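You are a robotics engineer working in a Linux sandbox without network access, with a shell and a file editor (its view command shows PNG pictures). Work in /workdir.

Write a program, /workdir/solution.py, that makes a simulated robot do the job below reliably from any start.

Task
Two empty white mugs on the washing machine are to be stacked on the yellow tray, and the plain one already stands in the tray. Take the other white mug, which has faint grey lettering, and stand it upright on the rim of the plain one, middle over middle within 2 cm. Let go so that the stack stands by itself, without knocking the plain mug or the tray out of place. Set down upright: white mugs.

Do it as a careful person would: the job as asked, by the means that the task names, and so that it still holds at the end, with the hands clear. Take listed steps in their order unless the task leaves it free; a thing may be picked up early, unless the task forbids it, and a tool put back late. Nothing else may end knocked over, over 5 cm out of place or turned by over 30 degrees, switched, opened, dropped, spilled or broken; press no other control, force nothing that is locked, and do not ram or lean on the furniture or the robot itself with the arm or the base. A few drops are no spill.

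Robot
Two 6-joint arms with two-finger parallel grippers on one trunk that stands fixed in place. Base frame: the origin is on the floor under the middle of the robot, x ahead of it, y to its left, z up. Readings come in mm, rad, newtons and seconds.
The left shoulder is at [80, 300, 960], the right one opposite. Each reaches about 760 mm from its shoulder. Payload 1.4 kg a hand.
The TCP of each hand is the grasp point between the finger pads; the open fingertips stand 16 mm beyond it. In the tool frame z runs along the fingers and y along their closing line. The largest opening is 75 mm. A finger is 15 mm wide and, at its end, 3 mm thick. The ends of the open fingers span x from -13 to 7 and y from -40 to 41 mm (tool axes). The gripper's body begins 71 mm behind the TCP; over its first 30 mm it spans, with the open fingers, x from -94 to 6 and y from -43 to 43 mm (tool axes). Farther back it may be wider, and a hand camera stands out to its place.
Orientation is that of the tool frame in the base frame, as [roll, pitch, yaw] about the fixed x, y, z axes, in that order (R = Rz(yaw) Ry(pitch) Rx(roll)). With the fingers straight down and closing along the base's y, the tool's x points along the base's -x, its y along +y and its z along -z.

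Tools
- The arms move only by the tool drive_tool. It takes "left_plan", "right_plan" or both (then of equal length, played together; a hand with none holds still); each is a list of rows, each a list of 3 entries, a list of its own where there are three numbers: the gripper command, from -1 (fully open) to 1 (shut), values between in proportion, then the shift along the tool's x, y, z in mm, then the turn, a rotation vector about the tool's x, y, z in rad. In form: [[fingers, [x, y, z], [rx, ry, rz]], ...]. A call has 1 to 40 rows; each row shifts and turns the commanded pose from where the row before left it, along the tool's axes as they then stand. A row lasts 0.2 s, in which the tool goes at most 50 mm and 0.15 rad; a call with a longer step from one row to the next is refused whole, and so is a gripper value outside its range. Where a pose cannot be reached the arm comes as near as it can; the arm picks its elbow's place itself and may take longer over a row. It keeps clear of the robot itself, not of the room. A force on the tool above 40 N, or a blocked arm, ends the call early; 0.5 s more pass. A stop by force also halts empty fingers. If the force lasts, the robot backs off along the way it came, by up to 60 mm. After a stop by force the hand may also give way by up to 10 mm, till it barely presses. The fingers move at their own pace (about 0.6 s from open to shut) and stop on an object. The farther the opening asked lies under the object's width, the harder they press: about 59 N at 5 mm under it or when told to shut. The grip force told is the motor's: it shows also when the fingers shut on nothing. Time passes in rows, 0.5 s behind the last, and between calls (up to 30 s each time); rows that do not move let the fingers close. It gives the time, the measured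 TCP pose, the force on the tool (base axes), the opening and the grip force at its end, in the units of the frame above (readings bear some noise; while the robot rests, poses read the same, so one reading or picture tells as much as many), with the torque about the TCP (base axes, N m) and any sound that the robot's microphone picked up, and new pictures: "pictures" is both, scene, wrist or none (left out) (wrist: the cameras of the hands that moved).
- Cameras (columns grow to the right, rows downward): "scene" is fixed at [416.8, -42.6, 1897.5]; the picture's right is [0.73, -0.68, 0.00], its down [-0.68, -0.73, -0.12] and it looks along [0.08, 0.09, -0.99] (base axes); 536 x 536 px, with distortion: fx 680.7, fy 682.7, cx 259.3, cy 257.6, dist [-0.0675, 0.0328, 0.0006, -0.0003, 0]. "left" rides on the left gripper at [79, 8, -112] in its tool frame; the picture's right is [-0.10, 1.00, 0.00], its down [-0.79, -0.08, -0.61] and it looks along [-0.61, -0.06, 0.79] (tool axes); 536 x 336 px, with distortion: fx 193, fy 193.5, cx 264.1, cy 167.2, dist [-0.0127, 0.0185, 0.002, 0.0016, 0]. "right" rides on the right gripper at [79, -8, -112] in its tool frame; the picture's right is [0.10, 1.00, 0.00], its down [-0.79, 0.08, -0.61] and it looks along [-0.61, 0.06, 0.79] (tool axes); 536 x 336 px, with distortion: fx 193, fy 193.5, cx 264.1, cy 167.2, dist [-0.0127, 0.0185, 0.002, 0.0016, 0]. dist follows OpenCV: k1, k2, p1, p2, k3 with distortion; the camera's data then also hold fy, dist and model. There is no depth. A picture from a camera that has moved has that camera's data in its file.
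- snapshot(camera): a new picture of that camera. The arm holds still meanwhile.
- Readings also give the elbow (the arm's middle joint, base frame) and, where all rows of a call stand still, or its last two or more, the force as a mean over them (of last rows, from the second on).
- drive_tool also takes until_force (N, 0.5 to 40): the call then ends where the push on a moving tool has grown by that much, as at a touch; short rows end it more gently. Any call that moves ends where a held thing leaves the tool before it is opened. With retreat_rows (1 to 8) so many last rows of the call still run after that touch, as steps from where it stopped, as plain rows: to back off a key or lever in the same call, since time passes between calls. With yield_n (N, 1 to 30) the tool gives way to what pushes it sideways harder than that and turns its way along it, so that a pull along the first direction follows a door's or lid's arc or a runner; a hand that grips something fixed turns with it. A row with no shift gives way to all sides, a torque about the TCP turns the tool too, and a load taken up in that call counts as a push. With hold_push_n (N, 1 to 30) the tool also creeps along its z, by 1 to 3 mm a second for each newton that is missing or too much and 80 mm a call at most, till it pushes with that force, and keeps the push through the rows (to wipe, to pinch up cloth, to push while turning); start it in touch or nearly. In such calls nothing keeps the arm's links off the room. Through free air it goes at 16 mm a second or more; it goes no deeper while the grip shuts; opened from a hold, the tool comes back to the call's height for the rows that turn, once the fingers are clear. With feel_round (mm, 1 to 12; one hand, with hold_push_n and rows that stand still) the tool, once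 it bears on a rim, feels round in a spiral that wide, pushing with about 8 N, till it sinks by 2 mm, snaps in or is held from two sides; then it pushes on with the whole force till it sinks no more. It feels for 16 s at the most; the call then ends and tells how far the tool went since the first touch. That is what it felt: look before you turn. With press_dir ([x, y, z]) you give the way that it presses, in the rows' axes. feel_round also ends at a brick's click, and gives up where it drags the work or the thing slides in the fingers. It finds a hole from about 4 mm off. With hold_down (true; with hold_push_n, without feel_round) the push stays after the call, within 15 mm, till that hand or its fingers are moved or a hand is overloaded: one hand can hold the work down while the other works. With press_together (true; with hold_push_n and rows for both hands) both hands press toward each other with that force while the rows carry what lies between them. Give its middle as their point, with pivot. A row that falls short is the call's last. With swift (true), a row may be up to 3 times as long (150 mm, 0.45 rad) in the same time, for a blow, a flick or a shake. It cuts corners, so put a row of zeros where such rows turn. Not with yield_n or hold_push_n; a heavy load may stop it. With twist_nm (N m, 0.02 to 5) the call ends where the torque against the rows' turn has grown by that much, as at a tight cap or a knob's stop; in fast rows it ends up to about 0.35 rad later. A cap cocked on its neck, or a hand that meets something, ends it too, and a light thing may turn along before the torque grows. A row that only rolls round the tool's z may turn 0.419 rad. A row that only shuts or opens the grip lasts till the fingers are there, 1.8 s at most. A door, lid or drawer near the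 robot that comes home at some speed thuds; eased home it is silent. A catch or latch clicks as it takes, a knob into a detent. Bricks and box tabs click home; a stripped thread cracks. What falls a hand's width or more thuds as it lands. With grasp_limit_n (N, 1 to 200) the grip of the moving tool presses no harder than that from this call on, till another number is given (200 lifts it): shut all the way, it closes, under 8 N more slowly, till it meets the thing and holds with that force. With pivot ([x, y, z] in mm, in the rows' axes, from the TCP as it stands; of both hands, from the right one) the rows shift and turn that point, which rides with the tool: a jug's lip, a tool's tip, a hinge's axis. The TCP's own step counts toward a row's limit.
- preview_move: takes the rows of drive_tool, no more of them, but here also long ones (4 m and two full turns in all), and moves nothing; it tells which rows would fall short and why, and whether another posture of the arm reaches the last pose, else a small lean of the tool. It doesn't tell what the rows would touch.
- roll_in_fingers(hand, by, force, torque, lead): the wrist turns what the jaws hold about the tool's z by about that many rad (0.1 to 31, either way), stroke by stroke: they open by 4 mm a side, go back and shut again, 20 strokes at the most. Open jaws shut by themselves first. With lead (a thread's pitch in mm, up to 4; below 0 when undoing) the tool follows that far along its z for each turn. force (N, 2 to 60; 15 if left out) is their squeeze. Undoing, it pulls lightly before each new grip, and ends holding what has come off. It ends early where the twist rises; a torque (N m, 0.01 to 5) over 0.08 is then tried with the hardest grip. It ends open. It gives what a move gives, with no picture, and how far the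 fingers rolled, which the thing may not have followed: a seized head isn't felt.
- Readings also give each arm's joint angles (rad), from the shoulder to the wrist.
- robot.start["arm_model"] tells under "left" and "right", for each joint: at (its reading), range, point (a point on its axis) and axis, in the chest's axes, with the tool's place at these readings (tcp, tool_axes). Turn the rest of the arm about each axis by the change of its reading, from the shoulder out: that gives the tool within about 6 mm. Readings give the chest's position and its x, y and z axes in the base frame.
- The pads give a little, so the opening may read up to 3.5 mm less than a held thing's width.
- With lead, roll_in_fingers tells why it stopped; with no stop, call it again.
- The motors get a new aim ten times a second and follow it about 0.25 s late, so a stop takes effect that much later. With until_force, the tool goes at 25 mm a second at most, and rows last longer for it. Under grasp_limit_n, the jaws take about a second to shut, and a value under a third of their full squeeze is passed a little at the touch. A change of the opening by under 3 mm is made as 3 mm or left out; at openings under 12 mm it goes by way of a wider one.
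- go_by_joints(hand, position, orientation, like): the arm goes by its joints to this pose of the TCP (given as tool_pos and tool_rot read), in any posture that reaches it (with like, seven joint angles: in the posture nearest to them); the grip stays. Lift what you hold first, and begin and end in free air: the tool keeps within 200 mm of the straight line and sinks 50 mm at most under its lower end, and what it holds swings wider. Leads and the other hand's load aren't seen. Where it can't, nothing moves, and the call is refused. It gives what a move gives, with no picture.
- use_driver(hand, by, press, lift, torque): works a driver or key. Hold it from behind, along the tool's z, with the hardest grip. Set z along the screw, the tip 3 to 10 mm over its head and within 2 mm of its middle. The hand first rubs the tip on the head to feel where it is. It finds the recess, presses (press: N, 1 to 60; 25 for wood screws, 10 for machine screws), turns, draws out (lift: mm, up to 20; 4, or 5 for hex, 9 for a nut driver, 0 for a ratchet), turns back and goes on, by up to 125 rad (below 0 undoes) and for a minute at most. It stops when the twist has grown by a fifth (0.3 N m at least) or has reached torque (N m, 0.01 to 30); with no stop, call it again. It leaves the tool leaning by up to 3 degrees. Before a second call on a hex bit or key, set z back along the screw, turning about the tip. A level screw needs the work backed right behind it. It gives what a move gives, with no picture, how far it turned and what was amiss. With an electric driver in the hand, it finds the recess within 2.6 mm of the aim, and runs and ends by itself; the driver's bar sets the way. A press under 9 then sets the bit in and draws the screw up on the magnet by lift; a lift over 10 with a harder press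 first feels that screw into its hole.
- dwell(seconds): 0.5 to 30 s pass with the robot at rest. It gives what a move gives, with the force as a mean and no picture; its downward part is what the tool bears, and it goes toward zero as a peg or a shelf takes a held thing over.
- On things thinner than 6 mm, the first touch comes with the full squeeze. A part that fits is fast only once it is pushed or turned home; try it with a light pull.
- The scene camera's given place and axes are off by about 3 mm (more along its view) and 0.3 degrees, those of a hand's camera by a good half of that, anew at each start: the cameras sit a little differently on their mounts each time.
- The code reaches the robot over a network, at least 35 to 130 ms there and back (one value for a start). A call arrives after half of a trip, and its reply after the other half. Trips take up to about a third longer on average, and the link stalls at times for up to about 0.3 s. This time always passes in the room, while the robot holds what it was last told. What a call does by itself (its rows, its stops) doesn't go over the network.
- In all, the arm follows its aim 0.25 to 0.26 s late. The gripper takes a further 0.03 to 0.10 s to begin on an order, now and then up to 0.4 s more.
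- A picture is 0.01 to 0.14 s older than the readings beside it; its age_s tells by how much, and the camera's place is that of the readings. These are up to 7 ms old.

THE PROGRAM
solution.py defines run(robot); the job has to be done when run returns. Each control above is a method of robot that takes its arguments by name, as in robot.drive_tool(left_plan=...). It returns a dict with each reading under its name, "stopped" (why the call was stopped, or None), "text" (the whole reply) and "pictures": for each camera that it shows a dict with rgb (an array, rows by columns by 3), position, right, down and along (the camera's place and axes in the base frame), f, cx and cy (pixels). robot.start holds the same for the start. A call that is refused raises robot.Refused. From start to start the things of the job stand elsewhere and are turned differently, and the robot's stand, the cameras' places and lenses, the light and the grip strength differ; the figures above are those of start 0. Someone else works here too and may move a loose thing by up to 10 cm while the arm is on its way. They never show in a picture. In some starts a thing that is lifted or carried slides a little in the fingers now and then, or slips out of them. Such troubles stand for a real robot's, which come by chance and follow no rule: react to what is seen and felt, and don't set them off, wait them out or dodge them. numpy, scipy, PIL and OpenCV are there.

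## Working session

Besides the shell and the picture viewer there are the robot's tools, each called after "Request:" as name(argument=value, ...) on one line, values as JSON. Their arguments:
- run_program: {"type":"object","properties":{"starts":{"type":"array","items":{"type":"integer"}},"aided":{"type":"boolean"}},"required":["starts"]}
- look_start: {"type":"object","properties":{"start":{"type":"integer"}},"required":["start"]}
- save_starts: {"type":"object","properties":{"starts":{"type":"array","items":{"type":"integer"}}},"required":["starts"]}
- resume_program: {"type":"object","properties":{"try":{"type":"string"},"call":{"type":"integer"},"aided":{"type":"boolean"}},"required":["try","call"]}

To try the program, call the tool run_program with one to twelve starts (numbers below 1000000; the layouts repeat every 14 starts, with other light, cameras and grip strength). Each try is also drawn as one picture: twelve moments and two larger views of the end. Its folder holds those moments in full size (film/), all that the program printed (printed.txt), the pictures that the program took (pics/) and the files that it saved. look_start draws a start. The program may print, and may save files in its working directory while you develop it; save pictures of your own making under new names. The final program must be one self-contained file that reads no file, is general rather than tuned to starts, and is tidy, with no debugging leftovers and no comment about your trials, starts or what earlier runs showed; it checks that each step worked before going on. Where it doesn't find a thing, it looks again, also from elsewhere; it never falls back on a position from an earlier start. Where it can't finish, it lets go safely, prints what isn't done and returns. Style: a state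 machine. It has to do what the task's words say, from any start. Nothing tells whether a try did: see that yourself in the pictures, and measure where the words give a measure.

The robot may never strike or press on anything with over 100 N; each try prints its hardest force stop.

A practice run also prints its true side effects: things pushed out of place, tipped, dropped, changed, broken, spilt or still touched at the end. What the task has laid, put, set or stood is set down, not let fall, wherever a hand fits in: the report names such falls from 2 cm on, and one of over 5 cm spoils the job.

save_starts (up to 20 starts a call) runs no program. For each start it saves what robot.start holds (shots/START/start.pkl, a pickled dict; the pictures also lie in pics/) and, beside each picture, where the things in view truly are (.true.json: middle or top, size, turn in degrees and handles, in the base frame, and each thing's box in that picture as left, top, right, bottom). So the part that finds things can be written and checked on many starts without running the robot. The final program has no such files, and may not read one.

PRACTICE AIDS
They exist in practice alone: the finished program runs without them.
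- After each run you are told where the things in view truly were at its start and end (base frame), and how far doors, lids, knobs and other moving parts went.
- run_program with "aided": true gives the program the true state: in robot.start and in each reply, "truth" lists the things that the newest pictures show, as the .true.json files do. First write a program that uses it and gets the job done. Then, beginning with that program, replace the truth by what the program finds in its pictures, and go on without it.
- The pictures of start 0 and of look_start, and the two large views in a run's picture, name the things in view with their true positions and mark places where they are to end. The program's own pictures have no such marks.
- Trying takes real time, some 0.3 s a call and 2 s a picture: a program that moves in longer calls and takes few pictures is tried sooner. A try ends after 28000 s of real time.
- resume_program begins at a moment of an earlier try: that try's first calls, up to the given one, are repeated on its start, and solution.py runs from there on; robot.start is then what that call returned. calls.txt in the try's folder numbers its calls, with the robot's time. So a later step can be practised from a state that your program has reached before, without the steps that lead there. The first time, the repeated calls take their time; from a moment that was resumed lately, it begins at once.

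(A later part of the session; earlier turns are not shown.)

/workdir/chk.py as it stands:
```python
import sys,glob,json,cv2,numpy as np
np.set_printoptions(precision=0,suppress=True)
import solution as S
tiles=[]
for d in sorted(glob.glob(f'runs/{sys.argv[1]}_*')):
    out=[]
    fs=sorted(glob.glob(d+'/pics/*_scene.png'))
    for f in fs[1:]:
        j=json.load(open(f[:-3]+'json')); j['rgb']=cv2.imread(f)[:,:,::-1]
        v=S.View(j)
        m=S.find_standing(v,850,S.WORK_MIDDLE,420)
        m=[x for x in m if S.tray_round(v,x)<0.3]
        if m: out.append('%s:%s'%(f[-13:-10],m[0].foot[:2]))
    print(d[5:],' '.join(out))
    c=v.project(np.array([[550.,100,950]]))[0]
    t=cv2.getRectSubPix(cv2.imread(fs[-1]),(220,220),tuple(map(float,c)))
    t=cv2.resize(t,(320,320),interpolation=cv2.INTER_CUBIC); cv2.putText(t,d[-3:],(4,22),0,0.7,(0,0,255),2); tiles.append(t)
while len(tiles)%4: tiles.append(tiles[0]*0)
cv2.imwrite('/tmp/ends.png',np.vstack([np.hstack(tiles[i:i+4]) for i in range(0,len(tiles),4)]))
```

View /tmp/ends.png

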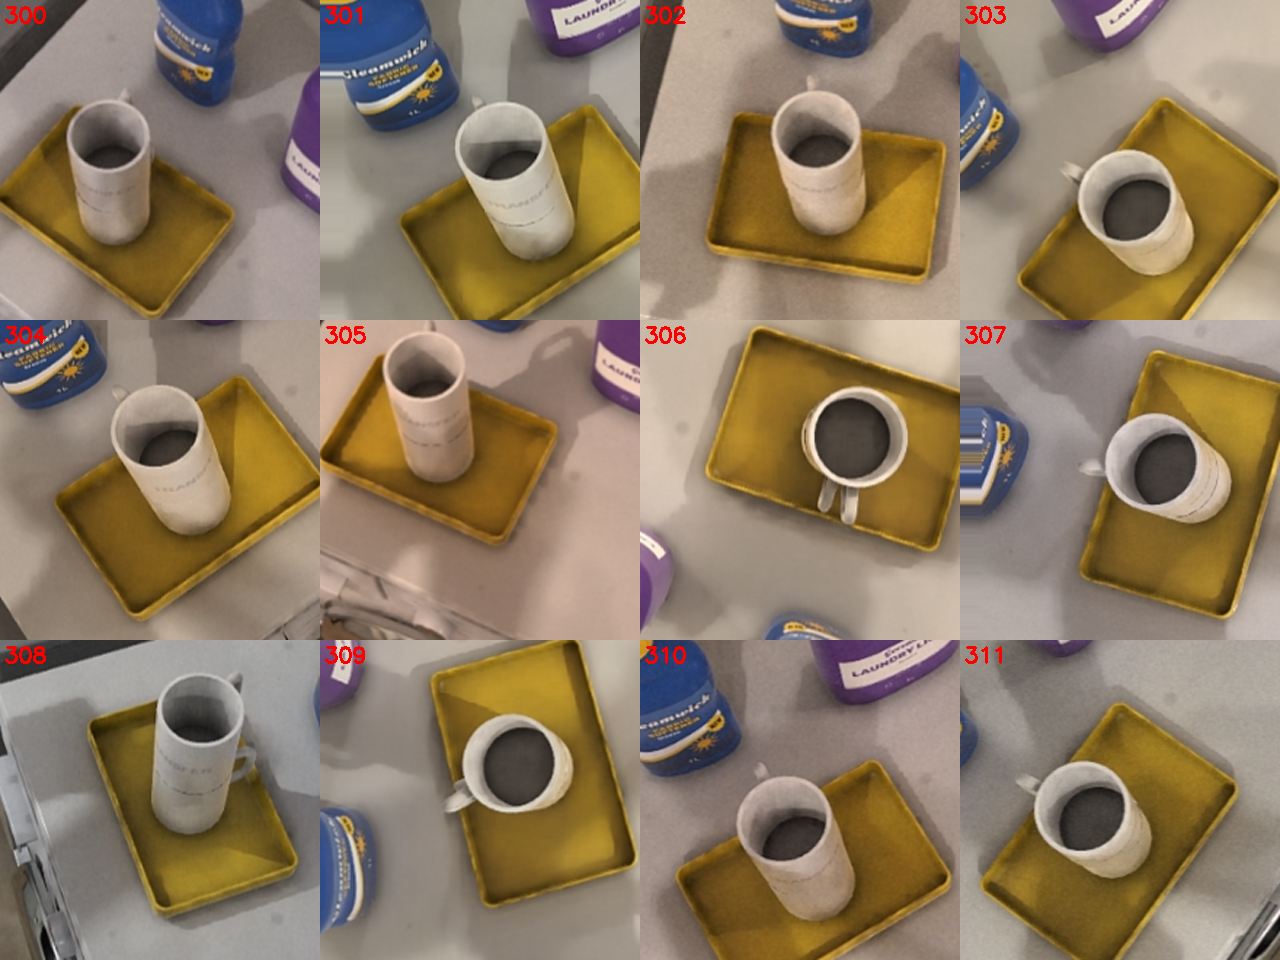

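View /workdir/runs/036_start303/film.png

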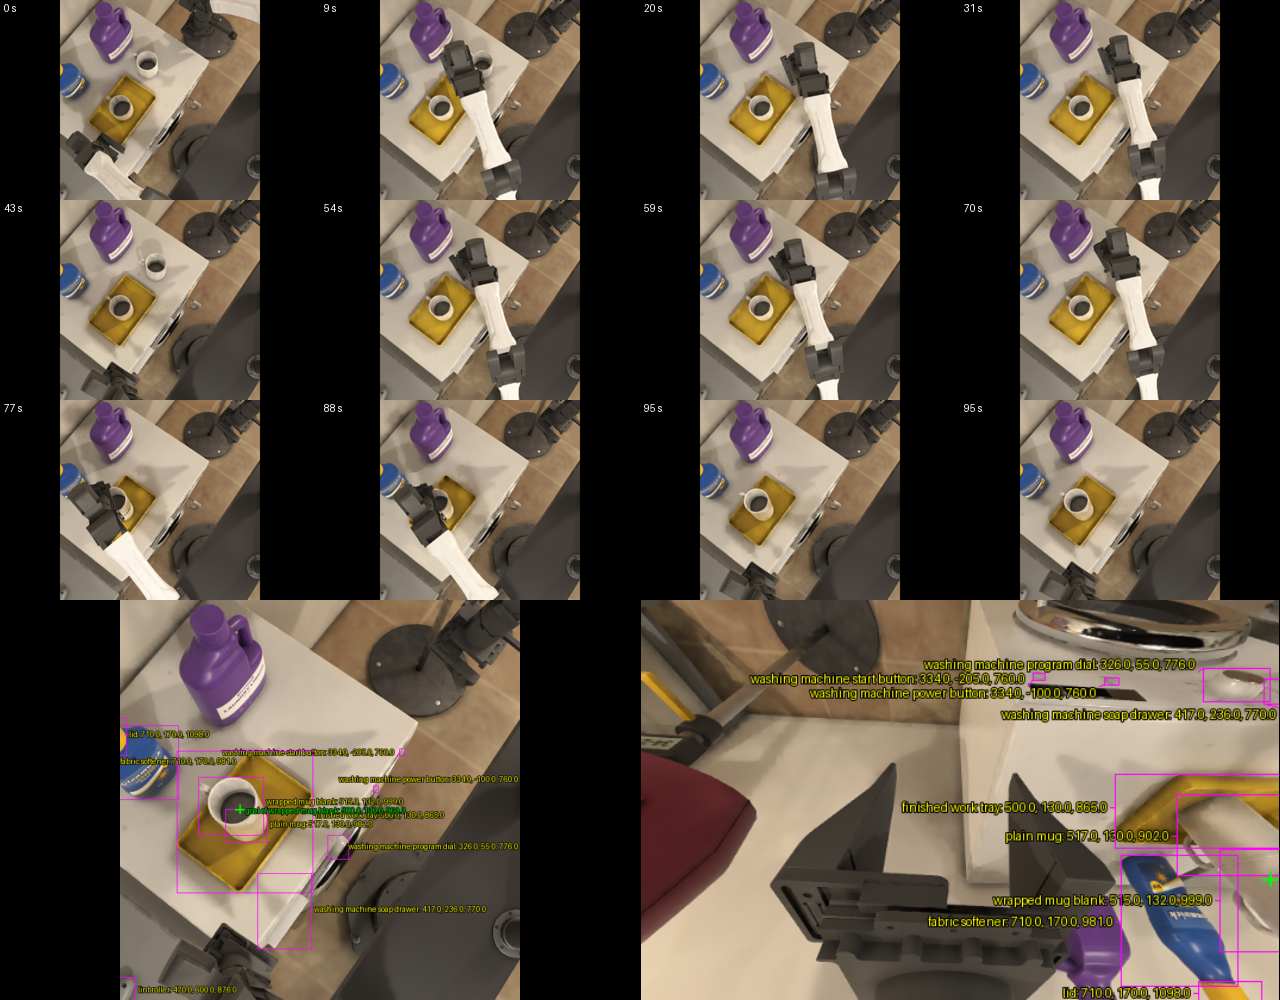

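Request:
run_program(starts=[312,313,420,431,442,453,464,475,486,497,508,519], aided=false)

```text
start 312: the program ran to its end; ended at 47 s after 41 calls; force stops 0; side effects: none; picture: runs/037_start312/film.png
truly, at the start (base frame, mm): wrapped mug blank middle [399.0, -141.0, 898.0], turned 90.0 degrees; plain mug middle [517.0, 130.0, 902.0], turned 90.0 degrees; washing machine soap drawer middle [417.0, 236.0, 770.0], slid to 0.0 (shut 0.0, open 200.0); washing machine start button middle [334.0, -205.0, 760.0], slid to -0.0 (shut 0.0, open 2.0); finished work tray middle [500.0, 130.0, 865.0], turned -180.0 degrees; washing machine power button middle [334.0, -100.0, 760.0], slid to -0.0 (shut 0.0, open 2.0); washing machine program dial middle [326.0, 55.0, 776.0], turned to -0.0 degrees (shut 0.0, open 315.0); lint roller middle [470.0, 600.0, 876.0], turned 100.0 degrees; fabric softener middle [710.0, 170.0, 981.0], turned -100.0 degrees; laundry detergent middle [690.0, -70.0, 991.0], turned -90.0 degrees; lid middle [710.0, 170.0, 1098.0], turned -100.0 degrees; lid middle [690.0, -70.0, 1116.0], turned -90.0 degrees
truly, at the end (base frame, mm): wrapped mug blank middle [517.0, 135.0, 999.0], turned 108.0 degrees; plain mug middle [517.0, 130.0, 902.0], turned 90.0 degrees; tumble dryer start button middle [314.0, 435.0, 760.0], slid to -0.0 (shut 0.0, open 2.0); washing machine soap drawer middle [417.0, 236.0, 770.0], slid to 0.0 (shut 0.0, open 200.0); washing machine start button middle [334.0, -205.0, 760.0], slid to -0.0 (shut 0.0, open 2.0); finished work tray middle [500.0, 130.0, 865.0], turned -180.0 degrees; washing machine power button middle [334.0, -100.0, 760.0], slid to -0.0 (shut 0.0, open 2.0);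 washing machine program dial middle [326.0, 55.0, 776.0], turned to -0.0 degrees (shut 0.0, open 315.0); fabric softener middle [710.0, 170.0, 981.0], turned -100.0 degrees; lid middle [710.0, 170.0, 1098.0], turned -100.0 degrees
truly, parts that move: washing machine soap drawer slides from 0 (shut) to 200 (open) mm: 0 at the start, 0 to 0 on the way, 0 at the end; washing machine start button slides from 0 (shut) to 2 (open) mm: -0 at the start, -0 to -0 on the way, -0 at the end; washing machine power button slides from 0 (shut) to 2 (open) mm: -0 at the start, -0 to -0 on the way, -0 at the end; washing machine program dial turns from 0 (shut) to 315 (open) degrees: -0 at the start, -0 to -0 on the way, -0 at the end; tumble dryer start button slides from 0 (shut) to 2 (open) mm: -0 at the start, -0 to -0 on the way, -0 at the end
Done: the mug stands on the plain one, 2 mm from its middle.

start 313: the program ran to its end; ended at 113 s after 96 calls; force stops 0; side effects: none; picture: runs/037_start313/film.png
truly, at the start (base frame, mm): wrapped mug blank middle [480.0, -152.0, 898.0], turned 90.0 degrees; plain mug middle [517.0, 130.0, 902.0], turned 90.0 degrees; washing machine soap drawer middle [417.0, 236.0, 770.0], slid to 0.0 (shut 0.0, open 200.0); washing machine start button middle [334.0, -205.0, 760.0], slid to -0.0 (shut 0.0, open 2.0); finished work tray middle [500.0, 130.0, 865.0], turned -180.0 degrees; washing machine power button middle [334.0, -100.0, 760.0], slid to -0.0 (shut 0.0, open 2.0); washing machine program dial middle [326.0, 55.0, 776.0], turned to -0.0 degrees (shut 0.0, open 315.0); fabric softener middle [710.0, 170.0, 981.0], turned -100.0 degrees; lint roller middle [470.0, 600.0, 876.0], turned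 100.0 degrees; laundry detergent middle [690.0, -70.0, 991.0], turned -90.0 degrees; lid middle [690.0, -70.0, 1116.0], turned -90.0 degrees
truly, at the end (base frame, mm): wrapped mug blank middle [516.0, 134.0, 999.0], turned 108.0 degrees; plain mug middle [517.0, 130.0, 902.0], turned 90.0 degrees; washing machine start button middle [334.0, -205.0, 760.0], slid to -0.0 (shut 0.0, open 2.0); washing machine soap drawer middle [417.0, 236.0, 770.0], slid to 0.0 (shut 0.0, open 200.0); finished work tray middle [500.0, 130.0, 865.0], turned 180.0 degrees; washing machine power button middle [334.0, -100.0, 760.0], slid to -0.0 (shut 0.0, open 2.0); washing machine program dial middle [326.0, 55.0, 776.0], turned to -0.0 degrees (shut 0.0, open 315.0); fabric softener middle [710.0, 170.0, 981.0], turned -100.0 degrees; lid middle [710.0, 170.0, 1098.0], turned -100.0 degrees
truly, parts that move: washing machine soap drawer slides from 0 (shut) to 200 (open) mm: 0 at the start, 0 to 0 on the way, 0 at the end; washing machine start button slides from 0 (shut) to 2 (open) mm: -0 at the start, -0 to -0 on the way, -0 at the end; washing machine power button slides from 0 (shut) to 2 (open) mm: -0 at the start, -0 to -0 on the way, -0 at the end; washing machine program dial turns from 0 (shut) to 315 (open) degrees: -0 at the start, -0 to -0 on the way, -0 at the end; tumble dryer start button slides from 0 (shut) to 2 (open) mm: -0 at the start, -0 to -0 on the way, -0 at the end; tumble dryer power button slides from 0 (shut) to 2 (open) mm: -0 at the start, -0 to -0 on the way, -0 at the end; tumble dryer program dial turns from 0 (shut) to 315 (open) degrees: -0 at the start, -0 to -0 on the way, -0 at the end
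Done: the mug stands on the plain one, 1 mm from its middle.

start 420: the program ran to its end; ended at 77 s after 65 calls; force stops 0; side effects: none; picture: runs/037_start420/film.png
truly, at the start (base frame, mm): wrapped mug blank middle [582.0, -97.0, 898.0], turned 90.0 degrees; plain mug middle [617.0, 130.0, 902.0], turned 90.0 degrees; washing machine start button middle [434.0, -205.0, 760.0], slid to -0.0 (shut 0.0, open 2.0); washing machine soap drawer middle [517.0, 236.0, 770.0], slid to 0.0 (shut 0.0, open 200.0); tumble dryer start button middle [414.0, 435.0, 760.0], slid to -0.0 (shut 0.0, open 2.0); washing machine power button middle [434.0, -100.0, 760.0], slid to -0.0 (shut 0.0, open 2.0); finished work tray middle [600.0, 130.0, 865.0], turned -180.0 degrees; washing machine program dial middle [426.0, 55.0, 776.0], turned to -0.0 degrees (shut 0.0, open 315.0); tumble dryer power button middle [414.0, 540.0, 760.0], slid to -0.0 (shut 0.0, open 2.0); lint roller middle [570.0, 600.0, 876.0], turned 100.0 degrees; fabric softener middle [810.0, 170.0, 981.0], turned -100.0 degrees
truly, at the end (base frame, mm): wrapped mug blank middle [612.0, 139.0, 999.0], turned 115.0 degrees; plain mug middle [617.0, 130.0, 902.0], turned 90.0 degrees; washing machine start button middle [434.0, -205.0, 760.0], slid to -0.0 (shut 0.0, open 2.0); washing machine soap drawer middle [517.0, 236.0, 770.0], slid to 0.0 (shut 0.0, open 200.0); washing machine power button middle [434.0, -100.0, 760.0], slid to -0.0 (shut 0.0, open 2.0); washing machine program dial middle [426.0, 55.0, 776.0], turned to -0.0 degrees (shut 0.0, open 315.0); finished work tray middle [600.0, 130.0, 865.0], turned -180.0 degrees; lint roller middle [570.0, 600.0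, 876.0], turned 100.0 degrees
truly, parts that move: washing machine start button slides from 0 (shut) to 2 (open) mm: -0 at the start, -0 to -0 on the way, -0 at the end; washing machine soap drawer slides from 0 (shut) to 200 (open) mm: 0 at the start, 0 to 0 on the way, 0 at the end; tumble dryer start button slides from 0 (shut) to 2 (open) mm: -0 at the start, -0 to -0 on the way, -0 at the end; washing machine power button slides from 0 (shut) to 2 (open) mm: -0 at the start, -0 to -0 on the way, -0 at the end; washing machine program dial turns from 0 (shut) to 315 (open) degrees: -0 at the start, -0 to -0 on the way, -0 at the end; tumble dryer power button slides from 0 (shut) to 2 (open) mm: -0 at the start, -0 to -0 on the way, -0 at the end
Setback: the arm halted (stopped in row 8 (left hand): the held thing left the tool; the commanded pose is now the measured one)
Done: the mug stands on the plain one, 4 mm from its middle.

start 431: the program ran to its end; ended at 55 s after 48 calls; force stops 0; side effects: none; picture: runs/037_start431/film.png
truly, at the start (base frame, mm): wrapped mug blank middle [572.0, -87.0, 898.0], turned 90.0 degrees; plain mug middle [617.0, 180.0, 902.0], turned 90.0 degrees; washing machine soap drawer middle [517.0, 286.0, 770.0], slid to 0.0 (shut 0.0, open 200.0); washing machine start button middle [434.0, -155.0, 760.0], slid to -0.0 (shut 0.0, open 2.0); washing machine program dial middle [426.0, 105.0, 776.0], turned to -0.0 degrees (shut 0.0, open 315.0); tumble dryer start button middle [414.0, 485.0, 760.0], slid to -0.0 (shut 0.0, open 2.0); finished work tray middle [600.0, 180.0, 865.0], turned -180.0 degrees; washing machine power button middle [434.0, -50.0, 760.0], slid to -0.0 (shut 0.0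, open 2.0); tumble dryer power button middle [414.0, 590.0, 760.0], slid to -0.0 (shut 0.0, open 2.0); lint roller middle [570.0, 650.0, 876.0], turned 100.0 degrees; fabric softener middle [810.0, 220.0, 981.0], turned -100.0 degrees
truly, at the end (base frame, mm): wrapped mug blank middle [618.0, 187.0, 999.0], turned 111.0 degrees; plain mug middle [617.0, 180.0, 902.0], turned 90.0 degrees; washing machine soap drawer middle [517.0, 286.0, 770.0], slid to 0.0 (shut 0.0, open 200.0); washing machine start button middle [434.0, -155.0, 760.0], slid to -0.0 (shut 0.0, open 2.0); washing machine program dial middle [426.0, 105.0, 776.0], turned to -0.0 degrees (shut 0.0, open 315.0); finished work tray middle [600.0, 180.0, 865.0], turned 180.0 degrees; washing machine power button middle [434.0, -50.0, 760.0], slid to -0.0 (shut 0.0, open 2.0)
truly, parts that move: washing machine soap drawer slides from 0 (shut) to 200 (open) mm: 0 at the start, 0 to 0 on the way, 0 at the end; washing machine start button slides from 0 (shut) to 2 (open) mm: -0 at the start, -0 to -0 on the way, -0 at the end; washing machine program dial turns from 0 (shut) to 315 (open) degrees: -0 at the start, -0 to -0 on the way, -0 at the end; tumble dryer start button slides from 0 (shut) to 2 (open) mm: -0 at the start, -0 to -0 on the way, -0 at the end; washing machine power button slides from 0 (shut) to 2 (open) mm: -0 at the start, -0 to -0 on the way, -0 at the end; tumble dryer power button slides from 0 (shut) to 2 (open) mm: -0 at the start, -0 to -0 on the way, -0 at the end
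Done: the mug stands on the plain one, 2 mm from its middle.

start 442: the program ran to its end; ended at 71 s after 51 calls; force stops 0; side effects: none; picture: runs/037_start442/film.png
truly, at the start (base frame, mm): wrapped mug blank middle [546.0, -137.0, 898.0], turned 90.0 degrees; plain mug middle [567.0, 80.0, 902.0], turned 90.0 degrees; washing machine start button middle [384.0, -255.0, 760.0], slid to -0.0 (shut 0.0, open 2.0); tumble dryer start button middle [364.0, 385.0, 760.0], slid to -0.0 (shut 0.0, open 2.0); washing machine soap drawer middle [467.0, 186.0, 770.0], slid to 0.0 (shut 0.0, open 200.0); washing machine power button middle [384.0, -150.0, 760.0], slid to -0.0 (shut 0.0, open 2.0); tumble dryer power button middle [364.0, 490.0, 760.0], slid to -0.0 (shut 0.0, open 2.0); finished work tray middle [550.0, 80.0, 865.0], turned -180.0 degrees; lint roller middle [520.0, 550.0, 876.0], turned 100.0 degrees; washing machine program dial middle [376.0, 5.0, 776.0], turned to -0.0 degrees (shut 0.0, open 315.0); laundry detergent middle [740.0, -120.0, 991.0], turned -90.0 degrees; fabric softener middle [760.0, 120.0, 981.0], turned -100.0 degrees
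truly, at the end (base frame, mm): wrapped mug blank middle [567.0, 84.0, 999.0], turned 101.0 degrees; plain mug middle [567.0, 80.0, 902.0], turned 90.0 degrees; washing machine start button middle [384.0, -255.0, 760.0], slid to -0.0 (shut 0.0, open 2.0); washing machine soap drawer middle [467.0, 186.0, 770.0], slid to 0.0 (shut 0.0, open 200.0); washing machine power button middle [384.0, -150.0, 760.0], slid to -0.0 (shut 0.0, open 2.0); finished work tray middle [550.0, 80.0, 865.0], turned -180.0 degrees; washing machine program dial middle [376.0, 5.0, 776.0], turned to -0.0 degrees (shut 0.0, open 315.0)
truly, parts that move: washing machine start button slides from 0 (shut) to 2 (open) mm: -0 at the start, -0 to -0 on the way, -0 at the end; tumble dryer start button slides from 0 (shut) to 2 (open) mm: -0 at the start, -0 to -0 on the way, -0 at the end; washing machine soap drawer slides from 0 (shut) to 200 (open) mm: 0 at the start, 0 to 0 on the way, 0 at the end; washing machine power button slides from 0 (shut) to 2 (open) mm: -0 at the start, -0 to -0 on the way, -0 at the end; tumble dryer power button slides from 0 (shut) to 2 (open) mm: -0 at the start, -0 to -0 on the way, -0 at the end; washing machine program dial turns from 0 (shut) to 315 (open) degrees: -0 at the start, -0 to -0 on the way, -0 at the end
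Done: the mug stands on the plain one, 1 mm from its middle.

start 453: the program ran to its end; ended at 70 s after 43 calls; force stops 0; side effects: mug blank tipped; mug blank was dropped, not set down; picture: runs/037_start453/film.png
truly, at the start (base frame, mm): wrapped mug blank middle [480.0, -152.0, 898.0], turned 90.0 degrees; plain mug middle [517.0, 130.0, 902.0], turned 90.0 degrees; washing machine soap drawer middle [417.0, 236.0, 770.0], slid to 0.0 (shut 0.0, open 200.0); washing machine start button middle [334.0, -205.0, 760.0], slid to -0.0 (shut 0.0, open 2.0); finished work tray middle [500.0, 130.0, 865.0], turned -180.0 degrees; washing machine power button middle [334.0, -100.0, 760.0], slid to -0.0 (shut 0.0, open 2.0); washing machine program dial middle [326.0, 55.0, 776.0], turned to -0.0 degrees (shut 0.0, open 315.0); lint roller middle [470.0, 600.0, 876.0], turned 100.0 degrees; fabric softener middle [710.0, 170.0, 981.0], turned -100.0 degrees; laundry detergent middle [690.0, -70.0, 991.0], turned -90.0 degrees; lid middle [710.0, 170.0, 1098.0], turned -100.0 degrees; lid middle [690.0, -70.0, 1116.0], turned -90.0 degrees
truly, at the end (base frame, mm): wrapped mug blank middle [558.0, -33.0, 891.0], turned 105.0 degrees; plain mug middle [517.0, 131.0, 902.0], turned 90.0 degrees; washing machine start button middle [334.0, -205.0, 760.0], slid to -0.0 (shut 0.0, open 2.0); washing machine soap drawer middle [417.0, 236.0, 770.0], slid to 0.0 (shut 0.0, open 200.0); finished work tray middle [500.0, 132.0, 865.0], turned -179.0 degrees; washing machine power button middle [334.0, -100.0, 760.0], slid to -0.0 (shut 0.0, open 2.0); washing machine program dial middle [326.0, 55.0, 776.0], turned to -0.0 degrees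 (shut 0.0, open 315.0); fabric softener middle [710.0, 170.0, 981.0], turned -100.0 degrees; lid middle [710.0, 170.0, 1098.0], turned -100.0 degrees
truly, parts that move: washing machine soap drawer slides from 0 (shut) to 200 (open) mm: 0 at the start, 0 to 0 on the way, 0 at the end; washing machine start button slides from 0 (shut) to 2 (open) mm: -0 at the start, -0 to -0 on the way, -0 at the end; washing machine power button slides from 0 (shut) to 2 (open) mm: -0 at the start, -0 to -0 on the way, -0 at the end; washing machine program dial turns from 0 (shut) to 315 (open) degrees: -0 at the start, -0 to -0 on the way, -0 at the end; tumble dryer program dial turns from 0 (shut) to 315 (open) degrees: -0 at the start, -0 to -0 on the way, -0 at the end
Setback: the arm halted (stopped in row 7 (left hand): the held thing left the tool; the commanded pose is now the measured one)
Setback: the two mugs were not both found standing upright
Setback: the two mugs were not both found standing upright
Setback: the two mugs were not both found standing upright
Not done: the lettered mug does not stand on the middle of the plain one. Last setback: the two mugs were not both found standing upright.

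start 464: the program ran to its end; ended at 110 s after 85 calls; force stops 0; side effects: none; picture: runs/037_start464/film.png
truly, at the start (base frame, mm): wrapped mug blank middle [562.0, -200.0, 898.0], turned 90.0 degrees; plain mug middle [517.0, 130.0, 902.0], turned 90.0 degrees; washing machine soap drawer middle [417.0, 236.0, 770.0], slid to 0.0 (shut 0.0, open 200.0); washing machine start button middle [334.0, -205.0, 760.0], slid to -0.0 (shut 0.0, open 2.0); tumble dryer start button middle [314.0, 435.0, 760.0], slid to -0.0 (shut 0.0, open 2.0); finished work tray middle [500.0, 130.0, 865.0], turned -180.0 degrees; washing machine power button middle [334.0, -100.0, 760.0], slid to -0.0 (shut 0.0, open 2.0); washing machine program dial middle [326.0, 55.0, 776.0], turned to -0.0 degrees (shut 0.0, open 315.0); lint roller middle [470.0, 600.0, 876.0], turned 100.0 degrees; fabric softener middle [710.0, 170.0, 981.0], turned -100.0 degrees; laundry detergent middle [690.0, -70.0, 991.0], turned -90.0 degrees; lid middle [710.0, 170.0, 1098.0], turned -100.0 degrees; lid middle [690.0, -70.0, 1116.0], turned -90.0 degrees
truly, at the end (base frame, mm): wrapped mug blank middle [513.0, 139.0, 999.0], turned 125.0 degrees; plain mug middle [517.0, 130.0, 902.0], turned 90.0 degrees; tumble dryer start button middle [314.0, 435.0, 760.0], slid to -0.0 (shut 0.0, open 2.0); washing machine soap drawer middle [417.0, 236.0, 770.0], slid to 0.0 (shut 0.0, open 200.0); washing machine start button middle [334.0, -205.0, 760.0], slid to -0.0 (shut 0.0, open 2.0); finished work tray middle [500.0, 130.0, 865.0], turned 180.0 degrees; washing machine power button middle [334.0, -100.0, 760.0], slid to -0.0 (shut 0.0, open 2.0); washing machine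 program dial middle [326.0, 55.0, 776.0], turned to -0.0 degrees (shut 0.0, open 315.0); lint roller middle [470.0, 600.0, 876.0], turned 100.0 degrees; fabric softener middle [710.0, 170.0, 981.0], turned -100.0 degrees; lid middle [710.0, 170.0, 1098.0], turned -100.0 degrees
truly, parts that move: washing machine soap drawer slides from 0 (shut) to 200 (open) mm: 0 at the start, 0 to 0 on the way, 0 at the end; washing machine start button slides from 0 (shut) to 2 (open) mm: -0 at the start, -0 to -0 on the way, -0 at the end; tumble dryer start button slides from 0 (shut) to 2 (open) mm: -0 at the start, -0 to -0 on the way, -0 at the end; washing machine power button slides from 0 (shut) to 2 (open) mm: -0 at the start, -0 to -0 on the way, -0 at the end; washing machine program dial turns from 0 (shut) to 315 (open) degrees: -0 at the start, -0 to -0 on the way, -0 at the end
Done: the mug stands on the plain one, 1 mm from its middle.

start 475: the program ran to its end; ended at 52 s after 44 calls; force stops 0; side effects: none; picture: runs/037_start475/film.png
truly, at the start (base frame, mm): wrapped mug blank middle [419.0, -178.0, 898.0], turned 90.0 degrees; plain mug middle [517.0, 80.0, 902.0], turned 90.0 degrees; washing machine start button middle [334.0, -255.0, 760.0], slid to -0.0 (shut 0.0, open 2.0); washing machine soap drawer middle [417.0, 186.0, 770.0], slid to 0.0 (shut 0.0, open 200.0); washing machine power button middle [334.0, -150.0, 760.0], slid to -0.0 (shut 0.0, open 2.0); finished work tray middle [500.0, 80.0, 865.0], turned -180.0 degrees; lint roller middle [470.0, 550.0, 876.0], turned 100.0 degrees; washing machine program dial middle [326.0, 5.0, 776.0], turned to -0.0 degrees (shut 0.0, open 315.0); laundry detergent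 middle [690.0, -120.0, 991.0], turned -90.0 degrees; fabric softener middle [710.0, 120.0, 981.0], turned -100.0 degrees; lid middle [690.0, -120.0, 1116.0], turned -90.0 degrees; lid middle [710.0, 120.0, 1098.0], turned -100.0 degrees
truly, at the end (base frame, mm): wrapped mug blank middle [520.0, 87.0, 999.0], turned 110.0 degrees; plain mug middle [517.0, 80.0, 902.0], turned 90.0 degrees; washing machine start button middle [334.0, -255.0, 760.0], slid to -0.0 (shut 0.0, open 2.0); tumble dryer start button middle [314.0, 385.0, 760.0], slid to -0.0 (shut 0.0, open 2.0); washing machine power button middle [334.0, -150.0, 760.0], slid to -0.0 (shut 0.0, open 2.0); washing machine soap drawer middle [417.0, 186.0, 770.0], slid to 0.0 (shut 0.0, open 200.0); finished work tray middle [500.0, 80.0, 865.0], turned 180.0 degrees; washing machine program dial middle [326.0, 5.0, 776.0], turned to -0.0 degrees (shut 0.0, open 315.0); laundry detergent middle [690.0, -120.0, 991.0], turned -90.0 degrees
truly, parts that move: washing machine start button slides from 0 (shut) to 2 (open) mm: -0 at the start, -0 to -0 on the way, -0 at the end; washing machine soap drawer slides from 0 (shut) to 200 (open) mm: 0 at the start, 0 to 0 on the way, 0 at the end; washing machine power button slides from 0 (shut) to 2 (open) mm: -0 at the start, -0 to -0 on the way, -0 at the end; washing machine program dial turns from 0 (shut) to 315 (open) degrees: -0 at the start, -0 to -0 on the way, -0 at the end; tumble dryer start button slides from 0 (shut) to 2 (open) mm: -0 at the start, -0 to -0 on the way, -0 at the end; tumble dryer power button slides from 0 (shut) to 2 (open) mm: -0 at the start, -0 to -0 on the way, -0 at the end
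Done: the mug stands on the plain one, 4 mm from its middle.

start 486: the program ran to its end; ended at 58 s after 50 calls; force stops 0; side effects: none; picture: runs/037_start486/film.png
truly, at the start (base frame, mm): wrapped mug blank middle [464.0, -193.0, 898.0], turned 90.0 degrees; plain mug middle [567.0, 80.0, 902.0], turned 90.0 degrees; washing machine start button middle [384.0, -255.0, 760.0], slid to -0.0 (shut 0.0, open 2.0); tumble dryer start button middle [364.0, 385.0, 760.0], slid to -0.0 (shut 0.0, open 2.0); washing machine soap drawer middle [467.0, 186.0, 770.0], slid to 0.0 (shut 0.0, open 200.0); washing machine power button middle [384.0, -150.0, 760.0], slid to -0.0 (shut 0.0, open 2.0); tumble dryer power button middle [364.0, 490.0, 760.0], slid to -0.0 (shut 0.0, open 2.0); finished work tray middle [550.0, 80.0, 865.0], turned -180.0 degrees; lint roller middle [520.0, 550.0, 876.0], turned 100.0 degrees; washing machine program dial middle [376.0, 5.0, 776.0], turned to -0.0 degrees (shut 0.0, open 315.0); laundry detergent middle [740.0, -120.0, 991.0], turned -90.0 degrees; fabric softener middle [760.0, 120.0, 981.0], turned -100.0 degrees
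truly, at the end (base frame, mm): wrapped mug blank middle [566.0, 85.0, 999.0], turned 106.0 degrees; plain mug middle [567.0, 80.0, 902.0], turned 90.0 degrees; washing machine start button middle [384.0, -255.0, 760.0], slid to -0.0 (shut 0.0, open 2.0); washing machine power button middle [384.0, -150.0, 760.0], slid to -0.0 (shut 0.0, open 2.0); washing machine soap drawer middle [467.0, 186.0, 770.0], slid to 0.0 (shut 0.0, open 200.0); finished work tray middle [550.0, 80.0, 865.0], turned -180.0 degrees; washing machine program dial middle [376.0, 5.0, 776.0], turned to -0.0 degrees (shut 0.0, open 315.0)
truly, parts that move: washing machine start button slides from 0 (shut) to 2 (open) mm: -0 at the start, -0 to -0 on the way, -0 at the end; tumble dryer start button slides from 0 (shut) to 2 (open) mm: -0 at the start, -0 to -0 on the way, -0 at the end; washing machine soap drawer slides from 0 (shut) to 200 (open) mm: 0 at the start, 0 to 0 on the way, 0 at the end; washing machine power button slides from 0 (shut) to 2 (open) mm: -0 at the start, -0 to -0 on the way, -0 at the end; tumble dryer power button slides from 0 (shut) to 2 (open) mm: -0 at the start, -0 to -0 on the way, -0 at the end; washing machine program dial turns from 0 (shut) to 315 (open) degrees: -0 at the start, -0 to -0 on the way, -0 at the end
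Done: the mug stands on the plain one, 1 mm from its middle.

start 497: the program ran to its end; ended at 78 s after 58 calls; force stops 0; side effects: none; picture: runs/037_start497/film.png
truly, at the start (base frame, mm): wrapped mug blank middle [380.0, -169.0, 898.0], turned 90.0 degrees; plain mug middle [517.0, 80.0, 902.0], turned 90.0 degrees; washing machine start button middle [334.0, -255.0, 760.0], slid to -0.0 (shut 0.0, open 2.0); washing machine soap drawer middle [417.0, 186.0, 770.0], slid to 0.0 (shut 0.0, open 200.0); tumble dryer start button middle [314.0, 385.0, 760.0], slid to -0.0 (shut 0.0, open 2.0); washing machine power button middle [334.0, -150.0, 760.0], slid to -0.0 (shut 0.0, open 2.0); finished work tray middle [500.0, 80.0, 865.0], turned -180.0 degrees; lint roller middle [470.0, 550.0, 876.0], turned 100.0 degrees; washing machine program dial middle [326.0, 5.0, 776.0], turned to -0.0 degrees (shut 0.0, open 315.0); laundry detergent middle [690.0, -120.0, 991.0], turned -90.0 degrees; fabric softener middle [710.0, 120.0, 981.0], turned -100.0 degrees; lid middle [690.0, -120.0, 1116.0], turned -90.0 degrees; lid middle [710.0, 120.0, 1098.0], turned -100.0 degrees
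truly, at the end (base frame, mm): wrapped mug blank middle [516.0, 87.0, 999.0], turned 111.0 degrees; plain mug middle [517.0, 80.0, 902.0], turned 90.0 degrees; washing machine start button middle [334.0, -255.0, 760.0], slid to -0.0 (shut 0.0, open 2.0); tumble dryer start button middle [314.0, 385.0, 760.0], slid to -0.0 (shut 0.0, open 2.0); tumble dryer power button middle [314.0, 490.0, 760.0], slid to -0.0 (shut 0.0, open 2.0); washing machine soap drawer middle [417.0, 186.0, 770.0], slid to 0.0 (shut 0.0, open 200.0); washing machine power button middle [334.0, -150.0, 760.0], slid to -0.0 (shut 0.0, open 2.0); lint roller middle [470.0, 550.0, 876.0], turned 100.0 degrees; finished work tray middle [500.0, 80.0, 865.0], turned 180.0 degrees; washing machine program dial middle [326.0, 5.0, 776.0], turned to -0.0 degrees (shut 0.0, open 315.0); laundry detergent middle [690.0, -120.0, 991.0], turned -90.0 degrees
truly, parts that move: washing machine start button slides from 0 (shut) to 2 (open) mm: -0 at the start, -0 to -0 on the way, -0 at the end; washing machine soap drawer slides from 0 (shut) to 200 (open) mm: 0 at the start, 0 to 0 on the way, 0 at the end; tumble dryer start button slides from 0 (shut) to 2 (open) mm: -0 at the start, -0 to -0 on the way, -0 at the end; washing machine power button slides from 0 (shut) to 2 (open) mm: -0 at the start, -0 to -0 on the way, -0 at the end; washing machine program dial turns from 0 (shut) to 315 (open) degrees: -0 at the start, -0 to -0 on the way, -0 at the end; tumble dryer power button slides from 0 (shut) to 2 (open) mm: -0 at the start, -0 to -0 on the way, -0 at the end
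Setback: the arm halted (stopped in row 7 (left hand): the held thing left the tool; the commanded pose is now the measured one)
Done: the mug stands on the plain one, 1 mm from its middle.

start 508: the program ran to its end; ended at 59 s after 51 calls; force stops 0; side effects: none; picture: runs/037_start508/film.png
truly, at the start (base frame, mm): wrapped mug blank middle [399.0, -141.0, 898.0], turned 90.0 degrees; plain mug middle [517.0, 130.0, 902.0], turned 90.0 degrees; washing machine soap drawer middle [417.0, 236.0, 770.0], slid to 0.0 (shut 0.0, open 200.0); washing machine start button middle [334.0, -205.0, 760.0], slid to -0.0 (shut 0.0, open 2.0); finished work tray middle [500.0, 130.0, 865.0], turned -180.0 degrees; washing machine power button middle [334.0, -100.0, 760.0], slid to -0.0 (shut 0.0, open 2.0); washing machine program dial middle [326.0, 55.0, 776.0], turned to -0.0 degrees (shut 0.0, open 315.0); lint roller middle [470.0, 600.0, 876.0], turned 100.0 degrees; fabric softener middle [710.0, 170.0, 981.0], turned -100.0 degrees; laundry detergent middle [690.0, -70.0, 991.0], turned -90.0 degrees; lid middle [710.0, 170.0, 1098.0], turned -100.0 degrees; lid middle [690.0, -70.0, 1116.0], turned -90.0 degrees
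truly, at the end (base frame, mm): wrapped mug blank middle [516.0, 136.0, 999.0], turned 110.0 degrees; plain mug middle [517.0, 130.0, 902.0], turned 90.0 degrees; tumble dryer start button middle [314.0, 435.0, 760.0], slid to -0.0 (shut 0.0, open 2.0); washing machine soap drawer middle [417.0, 236.0, 770.0], slid to 0.0 (shut 0.0, open 200.0); washing machine start button middle [334.0, -205.0, 760.0], slid to -0.0 (shut 0.0, open 2.0); finished work tray middle [500.0, 130.0, 865.0], turned -180.0 degrees; washing machine power button middle [334.0, -100.0, 760.0], slid to -0.0 (shut 0.0, open 2.0); washing machine program dial middle [326.0, 55.0, 776.0], turned to -0.0 degrees (shut 0.0, open 315.0); fabric softener middle [710.0, 170.0, 981.0], turned -100.0 degrees; lid middle [710.0, 170.0, 1098.0], turned -100.0 degrees
truly, parts that move: washing machine soap drawer slides from 0 (shut) to 200 (open) mm: 0 at the start, 0 to 0 on the way, 0 at the end; washing machine start button slides from 0 (shut) to 2 (open) mm: -0 at the start, -0 to -0 on the way, -0 at the end; washing machine power button slides from 0 (shut) to 2 (open) mm: -0 at the start, -0 to -0 on the way, -0 at the end; washing machine program dial turns from 0 (shut) to 315 (open) degrees: -0 at the start, -0 to -0 on the way, -0 at the end; tumble dryer start button slides from 0 (shut) to 2 (open) mm: -0 at the start, -0 to -0 on the way, -0 at the end
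Done: the mug stands on the plain one, 0 mm from its middle.

start 519: the program ran to its end; ended at 101 s after 88 calls; force stops 0; side effects: none; picture: runs/037_start519/film.png
truly, at the start (base frame, mm): wrapped mug blank middle [484.0, -225.0, 898.0], turned 90.0 degrees; plain mug middle [517.0, 80.0, 902.0], turned 90.0 degrees; washing machine start button middle [334.0, -255.0, 760.0], slid to -0.0 (shut 0.0, open 2.0); washing machine soap drawer middle [417.0, 186.0, 770.0], slid to 0.0 (shut 0.0, open 200.0); tumble dryer start button middle [314.0, 385.0, 760.0], slid to -0.0 (shut 0.0, open 2.0); washing machine power button middle [334.0, -150.0, 760.0], slid to -0.0 (shut 0.0, open 2.0); tumble dryer power button middle [314.0, 490.0, 760.0], slid to -0.0 (shut 0.0, open 2.0); finished work tray middle [500.0, 80.0, 865.0], turned -180.0 degrees; lint roller middle [470.0, 550.0, 876.0], turned 100.0 degrees; washing machine program dial middle [326.0, 5.0, 776.0], turned to -0.0 degrees (shut 0.0, open 315.0); fabric softener middle [710.0, 120.0, 981.0], turned -100.0 degrees; lid middle [710.0, 120.0, 1098.0], turned -100.0 degrees; laundry detergent middle [690.0, -120.0, 991.0], turned -90.0 degrees
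truly, at the end (base frame, mm): wrapped mug blank middle [517.0, 88.0, 999.0], turned 112.0 degrees; plain mug middle [517.0, 80.0, 902.0], turned 90.0 degrees; washing machine start button middle [334.0, -255.0, 760.0], slid to -0.0 (shut 0.0, open 2.0); washing machine soap drawer middle [417.0, 186.0, 770.0], slid to 0.0 (shut 0.0, open 200.0); washing machine power button middle [334.0, -150.0, 760.0], slid to -0.0 (shut 0.0, open 2.0); finished work tray middle [500.0, 80.0, 865.0], turned -180.0 degrees; washing machine program dial middle [326.0, 5.0, 776.0], turned to -0.0 degrees (shut 0.0, open 315.0); laundry detergent middle [690.0, -120.0, 991.0], turned -90.0 degrees
truly, parts that move: washing machine start button slides from 0 (shut) to 2 (open) mm: -0 at the start, -0 to -0 on the way, -0 at the end; washing machine soap drawer slides from 0 (shut) to 200 (open) mm: 0 at the start, 0 to 0 on the way, 0 at the end; tumble dryer start button slides from 0 (shut) to 2 (open) mm: -0 at the start, -0 to -0 on the way, -0 at the end; washing machine power button slides from 0 (shut) to 2 (open) mm: -0 at the start, -0 to -0 on the way, -0 at the end; tumble dryer power button slides from 0 (shut) to 2 (open) mm: -0 at the start, -0 to -0 on the way, -0 at the end; washing machine program dial turns from 0 (shut) to 315 (open) degrees: -0 at the start, -0 to -0 on the way, -0 at the end
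Done: the mug stands on the plain one, 2 mm from its middle.
```

```bash
cd /workdir && ls && cmp solution.py bak/clean_v2.py && echo same && python3 chk.py 037; ls runs | tail -15; ls runs/037_start453; cat runs/037_start453/printed.txt
```

```text
bak
base.py
below.pkl
build.sh
chk.py
clean.sh
devlib.py
e1.py
e2.py
ex_head.py
handles.pkl
kin.py
li.py
lo.py
m1.png
m2.png
mont.py
mt.py
old_p3.py
old_p5.py
old_p6.py
p0_dbg.py
p1_head.py
p2_vision.py
p3_find.py
p4_arm.py
p5_plan.py
p6_job.py
p9_dbg.py
pics
rep.py
runs
s_new.py
s_old.py
sh.py
shots
show.py
sm.py
solution.py
st.py
st2.py
st3.py
st4.py
st5.py
st6.py
st7.py
st8.py
st9.py
start0
t1.py
t10.py
t11.py
t12.py
t13.py
t14.py
t15.py
t2.py
t3.py
t4.py
t5.py
t6.py
t7.py
t8.py
t9.py
t_below.py
t_cover.py
t_handle.py
t_held.py
t_look.py
t_look2.py
t_plan2.py
t_plan3.py
x1.py
x2.py
x3.py
x4.py
x5.py
x6.py
x7.py
z1.py
same
037_start312 003:[ 384. -148.]
037_start313 003:[ 465. -160.] 059:[477. -80.]
037_start420 003:[561. -99.] 021:[564. -96.]
037_start431 003:[556. -80.]
037_start442 003:[ 531. -136.]
037_start453 003:[ 469. -153.]
037_start464 003:[ 537. -199.] 052:[490. -69.]
037_start475 003:[ 402. -179.]
037_start486 003:[ 448. -195.]
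037_start497 003:[ 366. -162.] 027:[ 391. -141.]
037_start508 003:[ 383. -138.]
037_start519 003:[ 468. -229.] 055:[ 459. -131.]
036_start309
036_start310
036_start311
037_start312
037_start313
037_start420
037_start431
037_start442
037_start453
037_start464
037_start475
037_start486
037_start497
037_start508
037_start519
calls.txt
film
film.png
pics
printed.txt
solution.py
Setback: the arm halted (stopped in row 7 (left hand): the held thing left the tool; the commanded pose is now the measured one)
Setback: the two mugs were not both found standing upright
Setback: the two mugs were not both found standing upright
Setback: the two mugs were not both found standing upright
Not done: the lettered mug does not stand on the middle of the plain one. Last setback: the two mugs were not both found standing upright.
```

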